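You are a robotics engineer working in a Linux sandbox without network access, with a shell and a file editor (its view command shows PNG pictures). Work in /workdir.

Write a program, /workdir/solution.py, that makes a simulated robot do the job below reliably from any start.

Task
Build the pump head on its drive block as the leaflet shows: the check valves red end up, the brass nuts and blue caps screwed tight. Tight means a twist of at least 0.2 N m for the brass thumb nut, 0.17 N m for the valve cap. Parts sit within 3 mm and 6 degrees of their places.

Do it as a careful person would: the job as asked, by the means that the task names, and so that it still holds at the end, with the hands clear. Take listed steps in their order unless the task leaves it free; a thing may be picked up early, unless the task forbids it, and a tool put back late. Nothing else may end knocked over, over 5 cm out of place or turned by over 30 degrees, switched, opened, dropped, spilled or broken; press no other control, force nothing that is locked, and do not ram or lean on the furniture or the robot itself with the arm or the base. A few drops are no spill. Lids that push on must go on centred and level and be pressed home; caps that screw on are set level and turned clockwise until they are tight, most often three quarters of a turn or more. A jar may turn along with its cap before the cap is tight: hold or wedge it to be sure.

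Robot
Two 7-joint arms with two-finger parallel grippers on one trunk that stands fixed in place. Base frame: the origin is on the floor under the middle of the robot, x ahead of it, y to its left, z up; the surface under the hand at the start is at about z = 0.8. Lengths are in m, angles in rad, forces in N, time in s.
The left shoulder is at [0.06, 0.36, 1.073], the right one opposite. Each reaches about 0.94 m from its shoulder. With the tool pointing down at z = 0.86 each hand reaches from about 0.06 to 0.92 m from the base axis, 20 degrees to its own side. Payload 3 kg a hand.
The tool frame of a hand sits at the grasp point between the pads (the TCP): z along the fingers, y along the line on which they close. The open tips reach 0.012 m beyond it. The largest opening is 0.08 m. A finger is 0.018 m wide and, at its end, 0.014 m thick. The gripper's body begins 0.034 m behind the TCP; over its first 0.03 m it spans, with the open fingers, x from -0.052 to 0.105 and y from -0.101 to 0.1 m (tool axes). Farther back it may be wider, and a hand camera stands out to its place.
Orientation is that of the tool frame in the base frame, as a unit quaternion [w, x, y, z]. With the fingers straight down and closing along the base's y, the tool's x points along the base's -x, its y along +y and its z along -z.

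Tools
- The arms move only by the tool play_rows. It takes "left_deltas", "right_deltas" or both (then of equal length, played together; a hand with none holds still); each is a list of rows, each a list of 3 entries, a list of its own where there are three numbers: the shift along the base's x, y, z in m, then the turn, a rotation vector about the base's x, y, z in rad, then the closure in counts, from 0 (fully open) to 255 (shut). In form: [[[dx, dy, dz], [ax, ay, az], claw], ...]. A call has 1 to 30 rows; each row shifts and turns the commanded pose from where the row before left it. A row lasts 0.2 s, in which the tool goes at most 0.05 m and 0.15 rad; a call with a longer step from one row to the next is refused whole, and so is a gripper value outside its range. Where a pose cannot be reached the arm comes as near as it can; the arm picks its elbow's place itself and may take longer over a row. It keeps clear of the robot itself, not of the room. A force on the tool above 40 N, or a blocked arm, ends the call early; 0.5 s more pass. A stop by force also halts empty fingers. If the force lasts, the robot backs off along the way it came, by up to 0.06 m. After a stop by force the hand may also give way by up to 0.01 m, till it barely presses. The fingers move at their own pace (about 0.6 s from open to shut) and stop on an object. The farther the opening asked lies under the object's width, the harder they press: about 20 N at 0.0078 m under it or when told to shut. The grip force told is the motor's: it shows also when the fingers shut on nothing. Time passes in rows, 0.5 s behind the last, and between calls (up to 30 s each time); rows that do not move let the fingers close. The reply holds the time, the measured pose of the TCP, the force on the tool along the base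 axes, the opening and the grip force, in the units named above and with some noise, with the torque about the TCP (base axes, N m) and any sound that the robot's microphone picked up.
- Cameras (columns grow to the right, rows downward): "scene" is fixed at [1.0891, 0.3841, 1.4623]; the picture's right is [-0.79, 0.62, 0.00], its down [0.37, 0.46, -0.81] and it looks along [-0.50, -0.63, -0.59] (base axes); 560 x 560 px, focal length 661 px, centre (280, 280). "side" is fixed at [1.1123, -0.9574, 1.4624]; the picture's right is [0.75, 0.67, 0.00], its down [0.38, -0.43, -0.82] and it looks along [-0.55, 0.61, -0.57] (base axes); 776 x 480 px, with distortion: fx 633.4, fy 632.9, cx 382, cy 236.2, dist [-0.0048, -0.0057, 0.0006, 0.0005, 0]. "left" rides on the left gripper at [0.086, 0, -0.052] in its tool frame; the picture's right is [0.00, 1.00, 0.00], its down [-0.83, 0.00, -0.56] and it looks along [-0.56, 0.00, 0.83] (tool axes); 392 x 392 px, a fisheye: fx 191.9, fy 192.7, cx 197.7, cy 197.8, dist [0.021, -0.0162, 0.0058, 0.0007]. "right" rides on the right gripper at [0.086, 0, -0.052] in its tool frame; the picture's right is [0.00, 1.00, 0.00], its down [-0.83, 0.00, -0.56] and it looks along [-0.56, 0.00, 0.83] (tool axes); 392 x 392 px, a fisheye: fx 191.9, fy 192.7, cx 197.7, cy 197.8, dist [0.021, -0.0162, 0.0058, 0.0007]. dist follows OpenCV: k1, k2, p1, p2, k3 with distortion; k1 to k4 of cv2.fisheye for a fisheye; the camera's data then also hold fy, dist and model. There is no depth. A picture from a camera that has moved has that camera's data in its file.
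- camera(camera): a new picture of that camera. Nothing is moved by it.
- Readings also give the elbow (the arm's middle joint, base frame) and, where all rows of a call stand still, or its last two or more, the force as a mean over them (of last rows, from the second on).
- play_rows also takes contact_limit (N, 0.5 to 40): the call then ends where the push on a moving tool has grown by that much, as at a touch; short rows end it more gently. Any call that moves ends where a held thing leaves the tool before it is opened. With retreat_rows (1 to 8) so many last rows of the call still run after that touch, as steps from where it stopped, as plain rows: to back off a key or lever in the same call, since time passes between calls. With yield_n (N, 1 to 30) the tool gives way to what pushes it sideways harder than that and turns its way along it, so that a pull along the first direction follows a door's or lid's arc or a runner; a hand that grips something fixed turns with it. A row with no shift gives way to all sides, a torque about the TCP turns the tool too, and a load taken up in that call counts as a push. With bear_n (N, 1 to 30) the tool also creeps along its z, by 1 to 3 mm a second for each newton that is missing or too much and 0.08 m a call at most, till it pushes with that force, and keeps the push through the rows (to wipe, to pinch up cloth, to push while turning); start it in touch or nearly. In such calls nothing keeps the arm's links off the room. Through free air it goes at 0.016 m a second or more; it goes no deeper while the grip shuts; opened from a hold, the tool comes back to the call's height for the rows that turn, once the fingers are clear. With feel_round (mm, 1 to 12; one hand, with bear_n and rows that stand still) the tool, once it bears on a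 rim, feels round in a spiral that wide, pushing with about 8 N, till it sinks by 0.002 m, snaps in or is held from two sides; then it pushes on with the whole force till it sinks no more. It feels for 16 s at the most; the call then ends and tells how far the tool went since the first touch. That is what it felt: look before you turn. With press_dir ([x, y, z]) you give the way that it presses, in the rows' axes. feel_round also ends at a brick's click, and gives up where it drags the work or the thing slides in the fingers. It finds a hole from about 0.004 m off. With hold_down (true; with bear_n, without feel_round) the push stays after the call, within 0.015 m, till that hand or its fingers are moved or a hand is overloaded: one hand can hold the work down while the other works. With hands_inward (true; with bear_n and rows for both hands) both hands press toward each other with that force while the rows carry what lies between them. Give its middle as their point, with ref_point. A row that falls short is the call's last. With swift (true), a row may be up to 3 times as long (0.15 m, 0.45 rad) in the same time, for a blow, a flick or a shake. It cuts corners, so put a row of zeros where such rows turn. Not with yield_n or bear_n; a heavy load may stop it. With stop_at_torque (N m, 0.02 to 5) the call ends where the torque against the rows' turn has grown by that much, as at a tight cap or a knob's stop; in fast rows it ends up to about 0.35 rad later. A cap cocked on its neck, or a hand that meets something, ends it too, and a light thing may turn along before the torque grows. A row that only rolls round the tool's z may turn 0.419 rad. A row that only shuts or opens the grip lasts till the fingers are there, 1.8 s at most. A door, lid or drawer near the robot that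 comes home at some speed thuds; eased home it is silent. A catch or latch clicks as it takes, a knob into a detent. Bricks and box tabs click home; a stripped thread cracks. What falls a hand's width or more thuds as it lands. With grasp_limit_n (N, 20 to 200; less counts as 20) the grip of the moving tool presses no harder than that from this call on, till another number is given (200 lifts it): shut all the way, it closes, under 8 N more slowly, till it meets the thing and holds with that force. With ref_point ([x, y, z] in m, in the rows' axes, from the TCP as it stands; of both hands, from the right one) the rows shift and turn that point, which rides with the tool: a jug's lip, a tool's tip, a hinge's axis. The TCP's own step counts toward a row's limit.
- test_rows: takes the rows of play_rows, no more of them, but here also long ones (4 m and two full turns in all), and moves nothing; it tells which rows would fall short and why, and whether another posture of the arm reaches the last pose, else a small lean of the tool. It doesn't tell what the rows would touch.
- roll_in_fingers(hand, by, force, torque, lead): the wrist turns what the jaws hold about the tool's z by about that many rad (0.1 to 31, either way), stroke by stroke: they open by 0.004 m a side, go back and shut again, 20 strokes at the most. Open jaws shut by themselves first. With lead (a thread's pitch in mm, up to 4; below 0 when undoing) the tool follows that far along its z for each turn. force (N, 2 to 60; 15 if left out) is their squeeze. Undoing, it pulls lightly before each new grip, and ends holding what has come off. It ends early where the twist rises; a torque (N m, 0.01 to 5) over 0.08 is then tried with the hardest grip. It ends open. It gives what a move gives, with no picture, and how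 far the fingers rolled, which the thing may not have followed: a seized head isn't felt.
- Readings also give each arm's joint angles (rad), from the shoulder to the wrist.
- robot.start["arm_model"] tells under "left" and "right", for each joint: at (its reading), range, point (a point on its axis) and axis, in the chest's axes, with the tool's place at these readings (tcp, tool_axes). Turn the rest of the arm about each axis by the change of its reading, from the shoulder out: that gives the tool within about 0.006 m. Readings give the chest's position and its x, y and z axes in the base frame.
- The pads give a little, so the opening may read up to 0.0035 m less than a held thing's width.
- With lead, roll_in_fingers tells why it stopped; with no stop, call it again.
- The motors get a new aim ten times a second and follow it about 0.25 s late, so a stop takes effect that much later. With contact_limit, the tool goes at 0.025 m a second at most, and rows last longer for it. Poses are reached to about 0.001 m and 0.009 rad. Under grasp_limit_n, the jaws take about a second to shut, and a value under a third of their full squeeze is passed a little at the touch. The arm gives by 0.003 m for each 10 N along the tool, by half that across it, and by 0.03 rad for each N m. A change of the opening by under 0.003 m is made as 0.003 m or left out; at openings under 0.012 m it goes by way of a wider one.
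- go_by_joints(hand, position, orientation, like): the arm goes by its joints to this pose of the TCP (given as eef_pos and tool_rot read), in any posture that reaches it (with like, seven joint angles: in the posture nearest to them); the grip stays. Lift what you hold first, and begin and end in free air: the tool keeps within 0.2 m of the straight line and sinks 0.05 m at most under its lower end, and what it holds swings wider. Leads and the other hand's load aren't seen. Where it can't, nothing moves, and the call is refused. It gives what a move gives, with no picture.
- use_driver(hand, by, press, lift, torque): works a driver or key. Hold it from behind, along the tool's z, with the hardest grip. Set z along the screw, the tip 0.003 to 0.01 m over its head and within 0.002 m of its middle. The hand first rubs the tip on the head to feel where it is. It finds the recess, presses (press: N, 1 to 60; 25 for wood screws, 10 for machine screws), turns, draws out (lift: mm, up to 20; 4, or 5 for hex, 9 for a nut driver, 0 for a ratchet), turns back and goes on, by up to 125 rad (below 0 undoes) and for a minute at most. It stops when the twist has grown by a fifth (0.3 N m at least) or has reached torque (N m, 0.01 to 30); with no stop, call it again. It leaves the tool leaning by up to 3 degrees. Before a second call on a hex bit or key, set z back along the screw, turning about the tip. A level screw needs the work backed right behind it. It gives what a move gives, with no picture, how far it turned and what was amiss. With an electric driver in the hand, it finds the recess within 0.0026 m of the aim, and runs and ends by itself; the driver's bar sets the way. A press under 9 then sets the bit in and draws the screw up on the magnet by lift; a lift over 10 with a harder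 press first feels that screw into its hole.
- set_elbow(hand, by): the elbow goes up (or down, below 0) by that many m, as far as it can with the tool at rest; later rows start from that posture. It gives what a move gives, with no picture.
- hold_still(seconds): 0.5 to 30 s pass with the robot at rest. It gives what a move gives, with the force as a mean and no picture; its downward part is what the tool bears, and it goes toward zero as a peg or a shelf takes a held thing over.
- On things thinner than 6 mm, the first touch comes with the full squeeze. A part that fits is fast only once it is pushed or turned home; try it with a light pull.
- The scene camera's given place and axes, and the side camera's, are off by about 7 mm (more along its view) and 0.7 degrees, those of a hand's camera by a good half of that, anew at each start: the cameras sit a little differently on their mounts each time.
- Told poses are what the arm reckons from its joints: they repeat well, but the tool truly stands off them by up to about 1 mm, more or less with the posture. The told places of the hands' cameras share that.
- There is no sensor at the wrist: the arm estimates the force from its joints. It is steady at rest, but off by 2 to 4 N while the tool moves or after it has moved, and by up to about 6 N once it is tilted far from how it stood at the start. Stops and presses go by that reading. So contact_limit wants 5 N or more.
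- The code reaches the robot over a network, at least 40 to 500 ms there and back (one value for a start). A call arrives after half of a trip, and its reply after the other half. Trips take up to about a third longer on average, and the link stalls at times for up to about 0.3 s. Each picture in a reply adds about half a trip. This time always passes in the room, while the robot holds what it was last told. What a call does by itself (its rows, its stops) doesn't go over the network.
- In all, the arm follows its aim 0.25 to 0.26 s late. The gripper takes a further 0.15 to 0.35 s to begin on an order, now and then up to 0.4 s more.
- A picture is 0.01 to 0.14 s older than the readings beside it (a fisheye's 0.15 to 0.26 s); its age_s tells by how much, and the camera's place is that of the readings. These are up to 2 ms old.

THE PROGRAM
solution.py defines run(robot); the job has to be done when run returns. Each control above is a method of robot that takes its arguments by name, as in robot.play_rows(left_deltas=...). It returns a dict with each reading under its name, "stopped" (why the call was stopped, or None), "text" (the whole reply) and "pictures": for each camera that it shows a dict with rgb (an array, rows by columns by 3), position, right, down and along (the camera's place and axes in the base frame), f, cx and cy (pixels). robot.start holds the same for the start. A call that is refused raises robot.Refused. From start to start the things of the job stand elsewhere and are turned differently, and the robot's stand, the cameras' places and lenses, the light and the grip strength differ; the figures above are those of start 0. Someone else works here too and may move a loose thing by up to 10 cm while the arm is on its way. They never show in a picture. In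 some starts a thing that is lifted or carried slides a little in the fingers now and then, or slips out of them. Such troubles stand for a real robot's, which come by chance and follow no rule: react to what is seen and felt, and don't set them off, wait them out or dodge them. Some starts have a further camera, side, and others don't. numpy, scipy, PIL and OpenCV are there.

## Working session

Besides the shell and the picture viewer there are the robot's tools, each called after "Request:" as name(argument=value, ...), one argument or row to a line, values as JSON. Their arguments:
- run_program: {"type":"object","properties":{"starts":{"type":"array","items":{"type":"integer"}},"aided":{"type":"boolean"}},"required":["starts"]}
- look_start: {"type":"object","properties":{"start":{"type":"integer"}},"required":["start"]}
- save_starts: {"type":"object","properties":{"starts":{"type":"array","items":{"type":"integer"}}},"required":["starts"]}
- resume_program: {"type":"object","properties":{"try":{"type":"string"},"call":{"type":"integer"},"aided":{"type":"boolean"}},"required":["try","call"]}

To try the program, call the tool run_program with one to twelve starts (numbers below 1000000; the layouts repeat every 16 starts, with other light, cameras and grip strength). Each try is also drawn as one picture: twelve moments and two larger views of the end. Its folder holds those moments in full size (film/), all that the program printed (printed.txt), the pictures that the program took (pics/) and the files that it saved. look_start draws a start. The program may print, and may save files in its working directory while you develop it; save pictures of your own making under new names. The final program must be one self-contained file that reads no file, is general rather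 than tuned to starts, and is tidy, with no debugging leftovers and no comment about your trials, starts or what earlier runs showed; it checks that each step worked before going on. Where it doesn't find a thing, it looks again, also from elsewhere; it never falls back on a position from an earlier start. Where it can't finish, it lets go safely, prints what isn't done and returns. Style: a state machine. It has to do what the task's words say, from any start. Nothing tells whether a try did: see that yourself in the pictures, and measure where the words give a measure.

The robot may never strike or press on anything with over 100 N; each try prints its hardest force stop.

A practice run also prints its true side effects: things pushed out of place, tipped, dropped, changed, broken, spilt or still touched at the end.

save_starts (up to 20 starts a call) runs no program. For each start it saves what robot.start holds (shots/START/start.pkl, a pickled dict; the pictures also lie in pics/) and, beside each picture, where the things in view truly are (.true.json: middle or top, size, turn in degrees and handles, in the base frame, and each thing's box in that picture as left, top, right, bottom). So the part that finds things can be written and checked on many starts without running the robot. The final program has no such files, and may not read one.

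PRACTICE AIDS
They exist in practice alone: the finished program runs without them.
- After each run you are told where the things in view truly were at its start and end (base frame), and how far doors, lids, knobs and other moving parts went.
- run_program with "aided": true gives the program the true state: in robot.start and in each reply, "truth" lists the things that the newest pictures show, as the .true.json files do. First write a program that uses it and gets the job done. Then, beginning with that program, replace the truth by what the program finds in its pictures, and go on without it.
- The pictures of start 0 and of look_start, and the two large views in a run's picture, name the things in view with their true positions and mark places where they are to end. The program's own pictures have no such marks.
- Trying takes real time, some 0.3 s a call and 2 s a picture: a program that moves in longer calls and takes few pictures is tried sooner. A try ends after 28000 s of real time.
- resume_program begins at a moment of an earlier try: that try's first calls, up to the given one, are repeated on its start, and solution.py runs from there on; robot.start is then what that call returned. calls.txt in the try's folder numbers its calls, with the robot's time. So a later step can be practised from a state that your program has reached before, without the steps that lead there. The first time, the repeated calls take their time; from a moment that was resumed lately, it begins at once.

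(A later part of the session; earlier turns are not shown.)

```bash
cd /workdir && sed -n 1830,2230p solution.py
```

```text
            return way
    raise Trouble("the leaflet cannot be slid along")


# ---------------------------------------------------------------------------- the job

ON_BLOCK = np.array([0.0006, 0.0006, 0.0004, 0.001, 0.001, 0.007])
SEATED = np.array([0.001, 0.001, 0.003, 0.002, 0.002, 0.01])
IN_HAND = np.array([0.0002, 0.0006, 0.0002, 0.002, 0.004, 0.003])
SLID = np.array([0.0003, 0.0006, 0.002, 0.002, 0.004, 0.003])
SWUNG = np.array([0.0003, 0.0006, 0.002, 0.002, 0.05, 0.003])
TURNED = np.array([0.0006, 0.0005, 0.002, 0.05, 0.002, 0.05])  # along the link's own axes
BASE_PLAY = 0.0005
UNSEEN_SLIDE = 0.0035  # how far a part may have slid down in the fingers without it showing
OVERHEAD = 0.13
ASIDE = 0.4  # how far the leaflet is slid out of the way
GENTLE_GRIP = 20  # the pads then slip on a part that is tight, rather than turn the block along
MOST_TRIES, MOST_ROUNDS = 24, 6

# Places of the left camera over the bench (mirrored for the right one), high up and lower down.
HIGH_LOOKS = ((0.45, 0.5, math.pi), (0.45, 0.15, math.pi), (0.72, 0.15, -1.57), (0.72, 0.5, -1.57))
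LOW_LOOKS = ((0.48, 0.1), (0.66, 0.1), (0.85, 0.1), (0.85, 0.33), (0.66, 0.33), (0.48, 0.33),
             (0.52, 0.56), (0.78, 0.56))
# Looks at the block: heading against the way out from the shoulder, lean, slant and distance.
BLOCK_LOOKS = ((-1.57, 0, 0.55, 0.17), (3.14, 0, 0.55, 0.17), (3.14, 0.4, 0, 0.17),
               (3.14, -0.3, 0.8, 0.2), (1.57, 0, 0, 0.14), (1.57, 0, 0.55, 0.17))


def find_slide(shape, hold, down, views):
    """The pose that best explains the views, of a part that may have slid down between the pads.

    A part that is not round may also have swung about them.
    """
    finds = []
    for by, swing in grid_of((0.002, 0.005, 0.008), (0,) if shape.is_round else (-0.12, 0, 0.12)):
        thing = Thing(shape, nudged(hold, by * down, (0, swing, 0), PAD * UP))
        fit([thing], views, SLID if shape.is_round else SWUNG, 4)
        finds.append(Find(support(thing, views), thing))
    return ranked(finds)[0]


def find_turn(hold, views):
    """How far the link has turned about its own upright, between pads that hold it end to end."""
    finds = []
    for by, turn in grid_of((0, 0.003), (-0.1, 0, 0.1)):
        thing = Thing(LINK, nudged(hold, by * UP) @ upright(0, 0, 0, turn))
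        fit([thing], views, TURNED, 4, axes=hold[:3, :3])
        finds.append(Find(support(thing, views), thing))
    return yaw_of(inverse(hold) @ ranked(finds)[0].thing.pose)


def find_placed(fitting, seat, views, blockers):
    """The best find of a part on its way down to its seat, or on it; rated 0 if it is out of line."""
    guesses = grid_of(np.arange(0, fitting.entry - fitting.seat - 0.002, 0.0025),
                      (0, -0.13, 0.13) if fitting.shape is LINK else (0,))
    merit, found = ranked(try_guess(fitting.shape, nudged(seat, by * UP, turn * UP), views, blockers, SEATED, 5.0)
                          for by, turn in guesses)[0]
    *aside, proud = (found.pose - seat)[:3, 3]
    in_line = norm(aside) < 0.003 and proud > -0.002 and norm(turn_between(seat, found.pose)) < 0.06
    return Find(merit * in_line, found)


class Job:
    """The state machine.  Each state is a method that returns the next state."""

    def __init__(self, robot):
        self.robot = robot
        readings = dict(robot.start)
        self.arms = [Arm(robot, side, readings) for side in ("left", "right")]
        self.arm = self.builder = None
        self.scene = Scene()
        self.survey_views = []
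        self.steps = [(fitting, x) for fitting in FITTINGS for x in fitting.places]
        self.fitting = self.x = self.part = self.grasp = self.spot = self.turn = self.facing = None
        self.origin = self.lost_at = self.leaflet_home = None
        self.offset = np.zeros(3)
        self.gaps, self.failures, self.abandoned, self.handy = [], [], [], {}
        self.tries = 0

    def run(self):
        state = self.survey
        while state:
            self.scene.least = max(FAINT, SEEN - 0.01 * self.tries)
            try:
                state = state()
            except Exception as trouble:
                print(f"{state.__name__}: {trouble}")
                self.tries += 1
                state = self.recover
            if state and self.tries > MOST_TRIES:
                state = self.abandon if self.steps and self.builder else self.finish

    # Where things belong

    def place_at(self, height, turn=0.0):
        """The pose of the present part over its place, with its foot so high on the block."""
        return nudged(self.scene.block.pose @ upright(self.x, 0, height, turn), self.offset)

    def holding_at(self, pose):
        return stance_of(pose @ inverse(self.arm.hold))

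    def foot_height(self):
        return self.part.pose[2, 3] - self.scene.block.pose[2, 3]

    # Looking

    def nearest_arm(self, point):
        return min(self.arms, key=lambda arm: norm(arm.shoulder - point))

    def use(self, arm):
        """Makes this the working arm, with the other one out of its way."""
        if self.arm not in (arm, None):
            self.park(self.arm)
        self.arm = arm

    def park(self, arm):
        side = math.copysign(0.55, arm.shoulder[1])
        arm.travel(stance_at((0.46, side, HIGH + 0.04), math.pi), self.scene.cloud())

    def look_at(self, target, yaw=None, lean=0.3, slant=0.0, distance=0.24):
        """A view of a point, from as near to the wish as the arm can get; none if it can't."""
        arm, cloud = self.arm, self.scene.cloud()
        wish = (arm.stance[3], lean, slant, distance, 0.1) if yaw is None else (yaw, lean, slant, distance)
        stance = arm.viewpoint(target, cloud, *wish)
        return [arm.look()] if stance is not None and arm.try_travel(stance, cloud) else []

    def views_about(self, stance):
        """Views from both sides of a stance and then from the stance itself, where the arm ends."""
        arm, cloud = self.arm, self.scene.cloud()
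        higher = (raised(stance, by) for by in np.arange(0, HIGH - stance[2], 0.005))
        stance = next((s for s in higher if arm.is_clear(s, cloud, 0.011, 0.012) and arm.spare_reach(s) > 0.001),
                      stance)
        ahead, aside = heading(stance[3] + np.array([0, math.pi / 2]))
        views = []
        for a, b, c in ((-0.06, 0.04, 0), (-0.06, -0.04, 0), (-0.06, 0, 0.02), (0, 0.06, 0),
                        (0, -0.06, 0), (0.04, 0.04, 0), (0.04, -0.04, 0), (0, 0, 0.05)):
            other = np.append(stance[:3] + a * ahead + b * aside + c * UP, stance[3:])
            if len(views) < 2 and arm.can_take(other, cloud) and arm.try_travel(other, cloud):
                views.append(self.look())
        arm.travel(stance, cloud)
        return views + [self.look()]

    def look(self):
        """A view from where the arm stands, with a check on any load."""
        view = self.arm.look()
        if self.arm.held:
            self.check_hold(view)
        return view

    def has_width(self):
        """Whether the fingers stand as far apart as the planned grasp needs."""
        return self.arm.grips and (self.grasp.skew or abs(self.arm.opening - self.grasp.width) < 0.0035)

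    def check_hold(self, view):
        """Makes sure that the part is still in the fingers, and follows it if it has turned or slid."""
        arm, shape = self.arm, self.part.shape
        if not self.has_width():
            raise Trouble(f"the {shape.name} is not in the fingers")
        views = [view.in_hand()]
        turn = find_turn(arm.hold, views) if shape is LINK and arm.opening > 2 * BORE_X else 0.0
        if abs(turn) > 0.02:
            print(f"the {shape.name} has turned in the fingers")
            arm.take(self.part, arm.hold @ upright(0, 0, 0, turn))
        kept = Thing(shape, arm.hold)
        fit([kept], views, IN_HAND, reach=3)
        merit, slid = find_slide(shape, arm.hold, -arm.pose[2, :3], views)
        if merit < support(kept, views) + 0.1 or norm(slid.cloud() - kept.cloud()).max() < 0.0015:
            return kept.pose
        print(f"the {shape.name} has slid in the fingers")
        arm.take(self.part, slid.pose)
        return slid.pose

    def lose(self, thing):
        print(f"the {thing.shape.name} is not where it was")
        self.lost_at = thing.middle
        self.tries += 1
        return self.search

    # Planning

    def ways_to_fit(self, hold, gap=0.002):
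        fitting, builder = self.fitting, self.builder
        return placings(builder, Thing(fitting.shape, self.place_at(fitting.stop)), hold,
                        self.scene.cloud(self.part), fitting.width + 0.009, OVERHEAD - fitting.stop,
                        builder.easy_yaw(self.scene.block.middle), gap)

    def is_cramped(self):
        """Whether the builder's elbow would come close to the leaflet, with the hand at the present place."""
        point = self.place_at(self.fitting.seat + self.fitting.grip)[:3, 3]
        elbow = self.builder.posture(pose_of(stance_at(point, 0.0)))[1]
        return norm(self.scene.leaflet.cloud() - elbow).min() < ELBOW_RADIUS + 0.02

    @contextlib.contextmanager
    def trying(self, stance):
        """Notes a stance as failed, unless the hand gets through with it."""
        self.failures.append(stance)
        yield
        self.failures.pop()

    def has_failed(self, stance):
        """Whether the hand has already failed to get into much the same stance."""
        return any(norm(stance[:3] - other[:3]) < 0.05 and norm(wrap(stance[3:] - other[3:])) < 0.1
                   for other in self.failures)

    def direct_grasp(self, part, cloud, slants, gap):
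        """The plainest grasp from which the builder can fit a standing part, or None."""
        for grasp in grasps(self.builder, part, self.fitting, slants) if part.tilt < 0.05 else ():
            if (grasp.cost < 0.5 and grasp.width == self.fitting.width and not self.has_failed(grasp.stance)
                    and is_free(grasp, cloud, gap) and next(self.ways_to_fit(grasp.hold), None) is not None):
                return grasp
        return None

    def grasps_to_lay(self, arm, part, cloud, tilt, care, manner):
        """The free grasps from which an arm can lay a part on the bench at a tilt."""
        options = grasps(arm, part, self.fitting, SLANTS if part.tilt < 0.05 else LEANING, manner)
        return (grasp for grasp in options if not self.has_failed(grasp.stance)
                and way_to_lay(part.shape, grasp, tilt, care) and is_free(grasp, cloud, manner.gap))

    def is_handy(self, part, cloud):
        """Whether the builder could fit a part from its pose, or else raise it by a quarter turn."""
        if part.tilt < 0.05:
            return self.direct_grasp(part, cloud, PLUMB, 0.01) is not None
        tilt, key = LYING if part.tilt > 2.8 else 0.0, tuple(part.pose.round(3).flat)
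        if key not in self.handy:
            options = self.grasps_to_lay(self.builder, part, cloud, tilt, 1.0, ROOMY._replace(gap=0.01))
            self.handy[key] = any(is_free(grasp, part.cloud(), ROOMY.gap) for grasp in options)
        return self.handy[key]

    def find_spot(self, grasp, tilt, care=1.0):
        """A handy spot of the bench to which a grasp can bring the part, at a tilt; or None."""
        shape, cloud = self.fitting.shape, self.scene.cloud(self.part)
        way = way_to_lay(shape, grasp, tilt, care)
        if way is None:
            return None
        arm, hold = grasp.arm.holding(self.part, grasp.hold, grasp.width), inverse(pose_of(way.stance)) @ way.pose
        room = 0.07 if tilt == 0 and abs(way.stance[4]) < 0.6 else 0.12
        free = itertools.islice(free_spots(Thing(shape, way.pose), self.builder, cloud, room), 400)
        poses = (pose @ upright(0, 0, 0, turn) for pose in free for turn in itertools.islice(
            placings(arm, Thing(shape, pose), hold, cloud, grasp.width + PLAY, 0.07, grasp.stance[3], 0.008), 1))
        spots = (Spot(pose, stance_of(pose @ inverse(hold))) for pose in itertools.islice(poses, 150))
        handy = (spot for spot in spots
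                 if not self.has_failed(spot.stance) and self.is_handy(Thing(shape, spot.pose), cloud))
        return next((spot for spot in itertools.islice(handy, 0, 40, 4)
                     if next(arm.clear_ways(grasp.stance, spot.stance, cloud, straight=True), None)), None)

    def plan_shift(self, tilt, care, manner):
        """Looks for a grasp and a spot with which to lay the part down at a tilt.  Tells if it found them."""
        cloud = self.scene.cloud()
        options = [grasp for arm in self.arms for grasp in itertools.islice(
            self.grasps_to_lay(arm, self.part, cloud, tilt, care, manner), 4)]
        for self.grasp in sorted(options, key=lambda g: g.cost + 0.3 * (g.arm is not self.builder)):
            self.spot = self.find_spot(self.grasp, tilt, care)
            if self.spot:
                return True
        return False

    # States: finding the things

    def survey(self):
        """Looks over the bench from high up, for the block and the leaflet."""
        self.arm, self.survey_views = None, []
        for arm in self.arms:
            arm.rise(arm.lifted(arm.stance, HIGH)[2] - arm.stance[2])
            self.park(arm)
        shift = 0.05 * heading(2.4 * self.tries) * bool(self.tries)
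        for arm in self.arms:
            self.use(arm)
            side = math.copysign(1, arm.shoulder[1])
            for x, y, yaw in HIGH_LOOKS:
                stance = stance_with_eye(shift + (x, side * y, 0), side * yaw, 0.3)
                if arm.try_travel(raised(stance, HIGH - stance[2]), NOTHING):
                    self.survey_views.append(arm.look())
        self.scene.find_landmarks(self.survey_views)
        return self.calibrate

    def calibrate(self):
        """Looks at the block from all round with each camera.  The nearer arm measures its pose."""
        block = self.scene.block
        self.survey_views = []
        arms = sorted(self.arms, key=lambda arm: norm(arm.shoulder - block.middle))
        for arm, spread in zip(arms, (FLAT_ON_BENCH, MEASURED)):
            self.use(arm)
            top = apply(block.pose, (0, 0, 0.05))
            outward = bearing(arm.shoulder, top)
            views = [view for yaw, *wish in BLOCK_LOOKS for view in self.look_at(top, outward + yaw, *wish)]
            if len(views) < 3 or not self.scene.calibrate(block, views, spread):
                raise Trouble(f"the {arm.side} camera does not agree with the drive block")
            self.survey_views += views
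        self.builder = arms[0]
        return self.sweep

    def sweep(self):
        """Looks over the whole bench from lower down, and takes stock of the parts."""
        views, self.survey_views = self.survey_views, []
        shift = 0.05 * heading(2.4 * self.tries) * bool(self.tries)
        for arm in sorted(self.arms, key=lambda arm: arm is not self.arm):
            self.use(arm)
            arm.open_wide(self.scene.cloud())
            for x, y in LOW_LOOKS:
                views += self.look_at(shift + (x, math.copysign(y, arm.shoulder[1]), BENCH))
        if self.tries > MOST_TRIES / 2:
            self.scene.illusions.clear()
        self.scene.check_stock(views, WORK_AREA)
        self.scene.take_stock(views, WORK_AREA)
        if self.scene.missing() and self.tries < 2:
            self.tries += 1
            return self.sweep
        return self.choose

    def search(self):
        """Looks around the place where something went astray."""
        centre = np.append(self.lost_at[:2], BENCH)
        if not self.arm.held:
            if norm(centre - self.arm.shoulder) > 0.9:
                self.use(self.nearest_arm(centre))
            self.arm.open_wide(self.scene.cloud())
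        views = self.look_at(centre, distance=0.2)
        for angle in np.arange(4) * math.pi / 2 + 0.8 * self.tries:
            views += self.look_at(centre + 0.08 * heading(angle), distance=0.2)
        self.scene.check_stock(views, around(centre, 0.12))
        self.scene.take_stock(views, around(centre, 0.2))
        return self.choose

    def examine(self):
        """Looks from all round at a part that may have fallen, to be sure of it and of how it lies."""
        part = self.part
        self.use(self.nearest_arm(part.middle))
        self.arm.open_wide(self.scene.cloud())
        views = [view for yaw in yaw_of(part.pose) + ALL_ROUND[::6]
                 for view in self.look_at(part.middle, yaw, 0.0, 0.55, 0.16)]
        self.scene.forget(part)
        known = list(self.scene.things)
        finds = self.scene.take_stock(views, around(part.middle, 0.03 + part.shape.radius))
        found = [thing for thing in self.scene.others(*known) if thing.shape is part.shape]
        for thing in found:
            thing.doubtful = norm(thing.middle - part.middle) > 0.03
        if all(thing.doubtful for thing in found):
            merits = [merit for merit, thing in finds if thing.shape is part.shape and overlap(thing, part)]
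            self.scene.illusions.append(Find(max(merits, default=0.0), part))
            self.tries += 1
        if found:
            return self.choose
        return self.search if self.lost_at is not None and len(self.scene.illusions) % 3 else self.sweep

    # States: fetching a part

    def choose(self):
        """Goes on with the present step, or takes up the next."""
        if not self.steps:
            return self.return_leaflet if self.leaflet_offset() > 0.02 else self.finish
        if self.arm.held:
            return self.carry
        if self.part and self.part.fitted:
            return self.inspect
        self.fitting, self.x = self.steps[0]
        for self.part in self.loose_parts():
            if self.part.doubtful:
                return self.examine
        if self.loose_parts():
            return self.plan
        print(f"no {self.fitting.shape.name} is known")
        self.scene.astray.add(self.fitting.shape)
        self.tries += 3
        return self.sweep

    def loose_parts(self):
        """The parts of the present kind that are yet to be fitted, the handiest first."""
        loose = [thing for thing in self.scene.all_of(self.fitting.shape) if not thing.fitted]
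        return sorted(loose, key=lambda thing: norm(thing.middle - self.scene.block.middle))

    def plan(self):
        """Finds a grasp from which a part can be fitted, else one to stand it up or bring it nearer."""
        cloud, self.spot, self.handy = self.scene.cloud(), None, {}
        in_the_way = norm(self.scene.leaflet.middle - self.builder.shoulder) < 0.55
        can_yield = in_the_way and self.leaflet_offset() < ASIDE / 2
        if can_yield and self.tries < 3 and self.is_cramped():
            return self.move_leaflet
        for self.part in self.loose_parts():
            self.grasp = self.direct_grasp(self.part, cloud, PLUMB if self.fitting.pitch else NEAR_PLUMB, 0.004)
            if self.grasp:
                return self.approach
        at_ease = Thing(self.fitting.shape, upright(0.6, self.builder.shoulder[1], BENCH))
        if not self.is_handy(at_ease, NOTHING):
            raise Trouble("the hand has no room at the block")
        for self.part in self.loose_parts():
            tilts = no_worse(self.part)
            if can_yield and self.part.tilt > 1.2 and self.is_handy(self.part, self.scene.cloud(self.part)):
                tilts.pop()
            if any(self.plan_shift(tilt, care, manner)
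                   for manner in (ROOMY, SNUG) for tilt in tilts for care in (0.4, 1.0)):
                return self.approach
            tilt = min(tilts, key=lambda tilt: abs(tilt - self.part.tilt))
            if self.part.tilt > 0.1 and self.plan_shift(tilt, 1.0, SKEW):
                return self.approach
        return self.move_leaflet if can_yield else self.drag

    def approach(self):
        """Goes over the part and measures it from close by."""
        self.use(self.grasp.arm)
        self.arm.open_wide(self.scene.cloud())
        part, before = self.part, self.part.pose
```

```bash
cd /workdir && sed -n 2230,2610p solution.py
```

```text
        part, before = self.part, self.part.pose
        with self.trying(self.grasp.stance):
            views = self.views_about(raised(self.grasp.stance, 0.055))
        if not self.scene.measure(part, views):
            return self.lose(part)
        self.grasp = self.grasp._replace(
            stance=stance_of(part.pose @ inverse(before) @ pose_of(self.grasp.stance)))
        return self.pick

    def pick(self):
        """Grips the part and lifts it."""
        arm, part, (_, _, stance, hold, _, opening, _) = self.arm, self.part, self.grasp
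        with self.trying(stance):
            arm.open_to(opening)
            arm.glide(arm.line_to(raised(stance, 0.04)))
            unloaded = arm.push
            if arm.feel_toward(stance, 0.005) > 0.004:
                raise Trouble(f"something is in the way of the {part.shape.name}")
            arm.settle(stance)
            if arm.push > unloaded + 6:
                arm.rise(0.002)
            view = arm.look()
            if support(part, [view], self.scene.others(), if_hidden=1.0) < 0.08:
                raise Trouble(f"the {part.shape.name} is not between the fingers")
            arm.shut()
            if not arm.grips:
                self.scene.dismiss(part)
            if not self.has_width():
                raise Trouble(f"the fingers did not shut on the {part.shape.name}")
        miss = apply(inverse(pose_of(stance)), arm.pose[:3, 3])
        self.origin = Spot(part.pose, stance)
        arm.take(part, nudged(hold, -miss * [1, 0, 1]))
        arm.rise(0.025)
        arm.hold[1, 3] = self.check_hold(arm.look())[1, 3]
        return self.carry if self.spot is None else self.set_down

    def set_down(self):
        """Puts the part down on its free spot of the bench, feeling for the touch."""
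        arm, part, (pose, stance) = self.arm, self.part, self.spot
        with self.trying(stance):
            arm.travel(raised(stance, 0.02), self.scene.cloud())
        opening = min(arm.opening + PLAY, FULL_OPENING)
        arm.feel_toward(over_floor(raised(stance, -0.1), opening), 0.002, 6)
        arm.release(opening)
        part.pose = pose
        back = backed(arm.stance, 0.04)
        if norm(stance[4:]) > 0.3 and min(arm.spare_reach(back), arm.room(back, self.scene.cloud(part), opening)) > 0:
            arm.glide(arm.line_to(back, 0.005))
        arm.rise(0.05)
        self.tries += 1
        if abs(stance[5]) > 0.3:
            self.lost_at, part.doubtful = part.middle, True
            return self.search
        return self.choose

    def drag(self):
        """Draws a part that no hand can grip nearer or into the open, under the finger tips."""
        part = self.part
        if part.shape in POCKETS and part.tilt < 1:
            raise Trouble(f"no hand can get at the {part.shape.name}")
        self.use(self.nearest_arm(part.middle))
        arm = self.arm
        way = next((way for way in drag_ways(arm, part, self.scene.cloud(part)) if not self.has_failed(way[0])), None)
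        if way is None:
            self.scene.dismiss(part)
            raise Trouble(f"the {part.shape.name} cannot be drawn into the open")
        first, *way = way
        arm.open_wide(self.scene.cloud())
        with self.trying(first):
            if not self.scene.measure(part, self.views_about(raised(first, 0.06))):
                return self.lose(part)
            arm.shut()
            arm.travel(raised(first, 0.015), self.scene.cloud())
        arm.press(12)
        sunk = arm.stance[2] - first[2]
        arm.play([raised(stance, sunk) for stance in way])
        arm.rise(0.04)
        part.pose = nudged(part.pose, (way[-1] - first)[:3])
        self.lost_at = part.middle
        self.tries += 2
        return self.search

    # States: making way for the elbow

    def leaflet_offset(self):
        if self.leaflet_home is None:
            return 0.0
        return norm((self.scene.leaflet.pose - self.leaflet_home)[:2, 3])

    def locate_leaflet(self):
        leaflet = self.scene.leaflet
        inward = -math.copysign(1, leaflet.middle[1])
        views = [view for x, y, z in ((0.08, 0.2, -0.1), (0.08, 0.05, -0.1), (0.0, 0.2, 0.0))
                 for view in self.look_at(leaflet.middle + (x, inward * y, z), distance=0.33)]
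        leaflet.pose = find_leaflet(views, around(leaflet.middle, 0.35)).pose

    def slide_leaflet(self, offset):
        """Pinches the leaflet's inner edge, and slides it along the bench to an offset from home."""
        leaflet = self.scene.leaflet
        self.use(self.nearest_arm(leaflet.middle))
        arm = self.arm
        arm.open_wide(self.scene.cloud())
        self.locate_leaflet()
        if self.leaflet_home is None:
            self.leaflet_home = leaflet.pose
        first, *way = leaflet_way(arm, leaflet, self.leaflet_home, offset, self.scene.cloud(leaflet))
        arm.open_to(PINCH_OPENING)
        arm.travel(backed(first, 0.05), self.scene.cloud())
        if arm.feel_toward(first, 0.005) < 0.004:
            arm.shut()
            hold = inverse(arm.pose) @ leaflet.pose
            arm.play(way, contact_limit=14)
            leaflet.pose = arm.pose @ hold
            arm.open_to(PINCH_OPENING)
        arm.glide(arm.line_to(backed(arm.stance, 0.05), 0.01))
        self.locate_leaflet()

    def move_leaflet(self):
        """Slides the leaflet aside, for the elbow can't stretch over it."""
        self.slide_leaflet(ASIDE)
        self.tries += 1
        return self.plan

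    def return_leaflet(self):
        """Slides the leaflet back to where it stood."""
        self.slide_leaflet(0.0)
        self.tries += 2
        return self.choose

    # States: fitting a part

    def carry(self):
        """Brings the part over its place, and measures the place from there."""
        self.turn = next(self.ways_to_fit(self.arm.hold, 0.0), None)
        if self.turn is None:
            raise Trouble("the hand has no room at the block")
        pose = self.place_at(max(OVERHEAD, self.fitting.entry + 0.022), self.turn)
        stance = self.holding_at(pose)
        askew = 0.0 if self.part.shape.is_round else wrap(4 * (stance[3] - yaw_of(pose))) / 4
        self.facing, self.gaps = stance[3] - askew, []
        return self.insert if self.measure_place(self.views_about(stance)) else self.lose(self.scene.block)

    def measure_place(self, views):
        """Refines the block's pose, and finds where the part's base lies within its play."""
        if not self.scene.measure(self.scene.block, views):
            return False
        base, self.offset = self.scene.all_of(self.fitting.base)[0], np.zeros(3)
        if base.fitted:
            merit, found = try_guess(base.shape, base.pose, views, self.scene.others(base), ON_BLOCK)
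            place = self.place_at(self.fitting.seat)[:3, 3]
            shift = (apply(found.pose @ inverse(base.pose), place) - place) * [1, 1, 0]
            if merit > SEEN:
                self.offset = unit(shift) * min(norm(shift), BASE_PLAY)
        return True

    def insert(self):
        """Lowers the part onto its place; where it catches on a rim, it feels for the hole."""
        arm, fitting = self.arm, self.fitting
        over, home = (self.holding_at(self.place_at(height, self.turn))
                      for height in (fitting.entry + 0.004, fitting.stop))
        if arm.feel_toward(over, 0.005) > 0.004:
            raise Trouble("something is in the way over the block")
        arm.settle(over)
        hold = arm.hold
        self.look()
        if arm.hold is not hold:
            self.tries += 1
            return self.carry
        arm.feel_toward(home, 0.003)
        allowance = 0.0007 if fitting.pitch else 0.0018
        for attempt in itertools.count():
            if self.foot_height() < fitting.stop + allowance:
                return self.let_go
            # Rubbed round on top of the caps, the link would swing in the fingers.
            if attempt == 4 or (fitting.shape is LINK and self.foot_height() > fitting.entry - 0.0008):
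                raise Trouble(f"the {self.part.shape.name} does not go in")
            allowance = UNSEEN_SLIDE if arm.feel_round() else 0.0018

    def let_go(self):
        """Leaves the part on its place; a threaded one gets a first turn, so that it takes hold."""
        arm, fitting, part = self.arm, self.fitting, self.part
        if fitting.pitch:
            low, _ = self.sector(arm.stance, 0.0)
            arm.roll_by(np.clip(arm.turn_to(low), -1.2, 0))
            self.facing = arm.stance[3]
        arm.release(fitting.width + 0.009)
        part.pose, part.fitted = self.place_at(fitting.stop, self.turn), True
        part.fast = not fitting.pitch and part.shape is not LINK
        return self.inspect

    def views_of_place(self):
        """Views of the present place by the builder, with its hand empty."""
        self.use(self.builder)
        self.arm.rise(0.03)
        self.arm.open_wide(self.scene.cloud())
        over = self.place_at(self.fitting.seat + self.fitting.grip + 0.05)[:3, 3]
        return self.views_about(stance_at(over, self.facing))

    def inspect(self):
        """Checks by sight how the part sits at its place, and whether it has to go further down."""
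        fitting, part, views = self.fitting, self.part, self.views_of_place()
        if not self.measure_place(views):
            return self.lose(self.scene.block)
        seat = self.place_at(fitting.seat, self.turn)
        merit, found = find_placed(fitting, seat, views, self.scene.others(part))
        if merit < SEEN:
            part.pose, part.fitted = found.pose, False
            return self.lose(part)
        proud = (found.pose - seat)[2, 3]
        if (proud > 0.002 or not part.fast) and len(self.gaps) < MOST_ROUNDS:
            part.pose = nudged(seat, proud * UP)
            return self.screw if fitting.pitch else self.push_home
        if proud > 0.003:
            raise Trouble(f"the {part.shape.name} does not go down to its seat")
        part.pose = nudged(seat, -self.offset)
        self.steps.pop(0)
        self.part, self.turn, self.failures, self.scene.illusions, self.tries = None, None, [], [], 0
        return self.choose

    def review(self):
        """Looks whether a part that left the fingers near its place has come down on it."""
        fitting, views = self.fitting, self.views_of_place()
        if not self.measure_place(views):
            return self.lose(self.scene.block)
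        merit, found = find_placed(fitting, self.place_at(fitting.seat, self.turn), views, self.scene.others())
        if merit < SEEN:
            return self.search
        found.fitted, self.part = True, found
        self.scene.things.append(found)
        return self.inspect

    def sector(self, stance, sink):
        cloud = self.scene.cloud(self.part)
        return clear_sector(self.arm, stance, sink, cloud, self.fitting.width + SNUG_PLAY)

    def screw(self):
        """Turns the part down its thread, stroke by stroke, and on against its seat."""
        arm, fitting, part = self.arm, self.fitting, self.part
        seated = self.place_at(fitting.seat + fitting.grip)[:3, 3]
        proud = max(0.0, self.foot_height() - fitting.seat)
        to_turn = math.tau * (proud / fitting.pitch + 0.7)
        low, high = self.sector(stance_at(seated + proud * UP, arm.stance[3]), proud)
        if high - low < 0.4:
            raise Trouble(f"the hand has no room to turn the {part.shape.name}")
        while to_turn > 0:
            arm.open_to(fitting.width + SNUG_PLAY)
            arm.roll_to(stance_at(seated + proud * UP, high))
            arm.shut(GENTLE_GRIP)
            if abs(arm.opening - fitting.width) > 0.0035:
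                raise Trouble(f"the {part.shape.name} is not on its thread")
            angle = min(high - low, max(to_turn, 0.5))
            sink = min(proud, fitting.pitch * angle / math.tau)
            arm.roll_by(-angle, -sink)
            proud, to_turn = proud - sink, to_turn - angle
        arm.open_to(fitting.width + SNUG_PLAY)
        return self.tighten

    def bear_on_top(self, yaw, force):
        """Presses the finger tips on the part's top.  Returns the gap that is left to its seat."""
        arm, fitting = self.arm, self.fitting
        seated = self.place_at(fitting.seat + fitting.top + TIPS)[:3, 3]
        over = stance_at(seated + (max(fitting.stop, self.foot_height()) - fitting.seat + 0.003) * UP, yaw)
        arm.rise(max(0.0, over[2] - arm.stance[2]))
        arm.roll_to(raised(over, arm.stance[2] - over[2]))
        arm.open_to(fitting.tips)
        arm.settle(over)
        arm.press(force)
        gap = arm.pose[2, 3] - seated[2]
        if gap < -0.0025:
            raise Trouble(f"the {self.part.shape.name} is not felt where it should be")
        self.part.pose = self.place_at(fitting.seat + gap, self.turn)
        return gap

    def tighten(self):
        """Twists the part under the finger tips, which pass on more than the pads do.

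        It is tight when it takes the twist, and a whole round has brought it no lower.
        """
        arm, fitting = self.arm, self.fitting
        low, high = self.sector(arm.stance, 0.0)
        end = max(low, high - 1.2)
        self.gaps.append(self.bear_on_top(high, 26))
        felt = arm.roll_by(arm.turn_to(end), step=0.07, stop_at_torque=fitting.twist + 0.03)
        if felt:
            self.bear_on_top(high, 26)
            arm.roll_by(arm.turn_to(end), step=0.07)
        arm.rise(0.02)
        earlier, latest = [math.inf, *self.gaps][-2:]
        self.part.fast = felt and latest < 0.0015 and earlier - latest < 0.0003
        return self.inspect if self.part.fast or len(self.gaps) % 2 == 0 else self.screw

    def push_home(self):
        """Presses the part onto its seat."""
        self.gaps.append(self.bear_on_top(self.arm.stance[3], 32))
        self.part.fast = self.gaps[-1] < 0.0015
        return self.inspect

    # States: trouble, and the end

    def recover(self):
        """Gets the hand clear after a setback, puts down what it holds, and looks again."""
        for arm in self.arms:
            arm.aim = arm.pose
        if self.builder is None:
            return self.survey
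        arm = self.arm
        if arm.held and arm.grips:
            if not self.has_width():
                # It may hang by its very top.
                top = arm.held.cloud()[:, 2].max() - apply(arm.pose, PAD * UP)[2]
                arm.hold = nudged(arm.hold, -top * arm.pose[2, :3])
            grasp = Grasp(0.0, arm, arm.stance, arm.hold, arm.opening, arm.opening + SNUG_PLAY, False)
            spots = (self.find_spot(grasp, tilt) for tilt in no_worse(arm.held))
            self.spot = next(filter(None, spots), self.origin)
            arm.held.doubtful = self.tries > 3
            return self.set_down
        on_its_way = arm.held is not None and self.turn is not None
        self.back_off()
        if self.part is None:
            return self.sweep
        self.lost_at = self.part.middle
        if on_its_way and norm((self.lost_at - self.place_at(0.0)[:3, 3])[:2]) < 0.06:
            return self.review
        return self.search

    def back_off(self):
        """Lets go of what the fingers grip, and lifts the hand."""
        arm = self.arm
        if arm.held:
            self.scene.forget(arm.held)
            arm.give_up()
        if arm.grips:
            arm.open_to(arm.opening + 0.009)
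        try:
            arm.rise(arm.lifted(arm.stance, min(arm.stance[2] + 0.05, HIGH))[2] - arm.stance[2])
        except Trouble:
            arm.work_free()
            raise

    def unload(self):
        """Puts down on the spot whatever the hand still carries, and lifts the hand."""
        arm = self.arm
        if arm.held and arm.grips:
            arm.feel_toward(raised(arm.stance, BENCH - arm.lowest_point(arm.stance)))
        self.back_off()

    def abandon(self):
        """Gives up the steps that are left, with a few tries in hand to tidy up."""
        self.abandoned, self.steps, self.tries = self.steps, [], MOST_TRIES - 6
        self.unload()
        return self.choose

    def finish(self):
        """Takes the hands away, and tells what is not done."""
        self.arm = self.arm or self.arms[0]
        try:
            self.unload()
            self.park(self.arm)
        except (Trouble, self.robot.Refused) as trouble:
            print(f"finish: {trouble}")
        undone = [f"a {fitting.shape.name} is not fitted" for fitting, _ in self.abandoned + self.steps]
        undone += [f"a {thing.shape.name} was not felt to be fast"
                   for thing in self.scene.things if thing.fitted and not thing.fast]
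        if self.leaflet_offset() > 0.02:
            undone.append("the leaflet is not back in its place")
        if undone:
            print("not done:", "; ".join(undone))
        else:
            print("done: all parts are seated, and the nuts and caps took their twist")


def run(robot):
    Job(robot).run()
```

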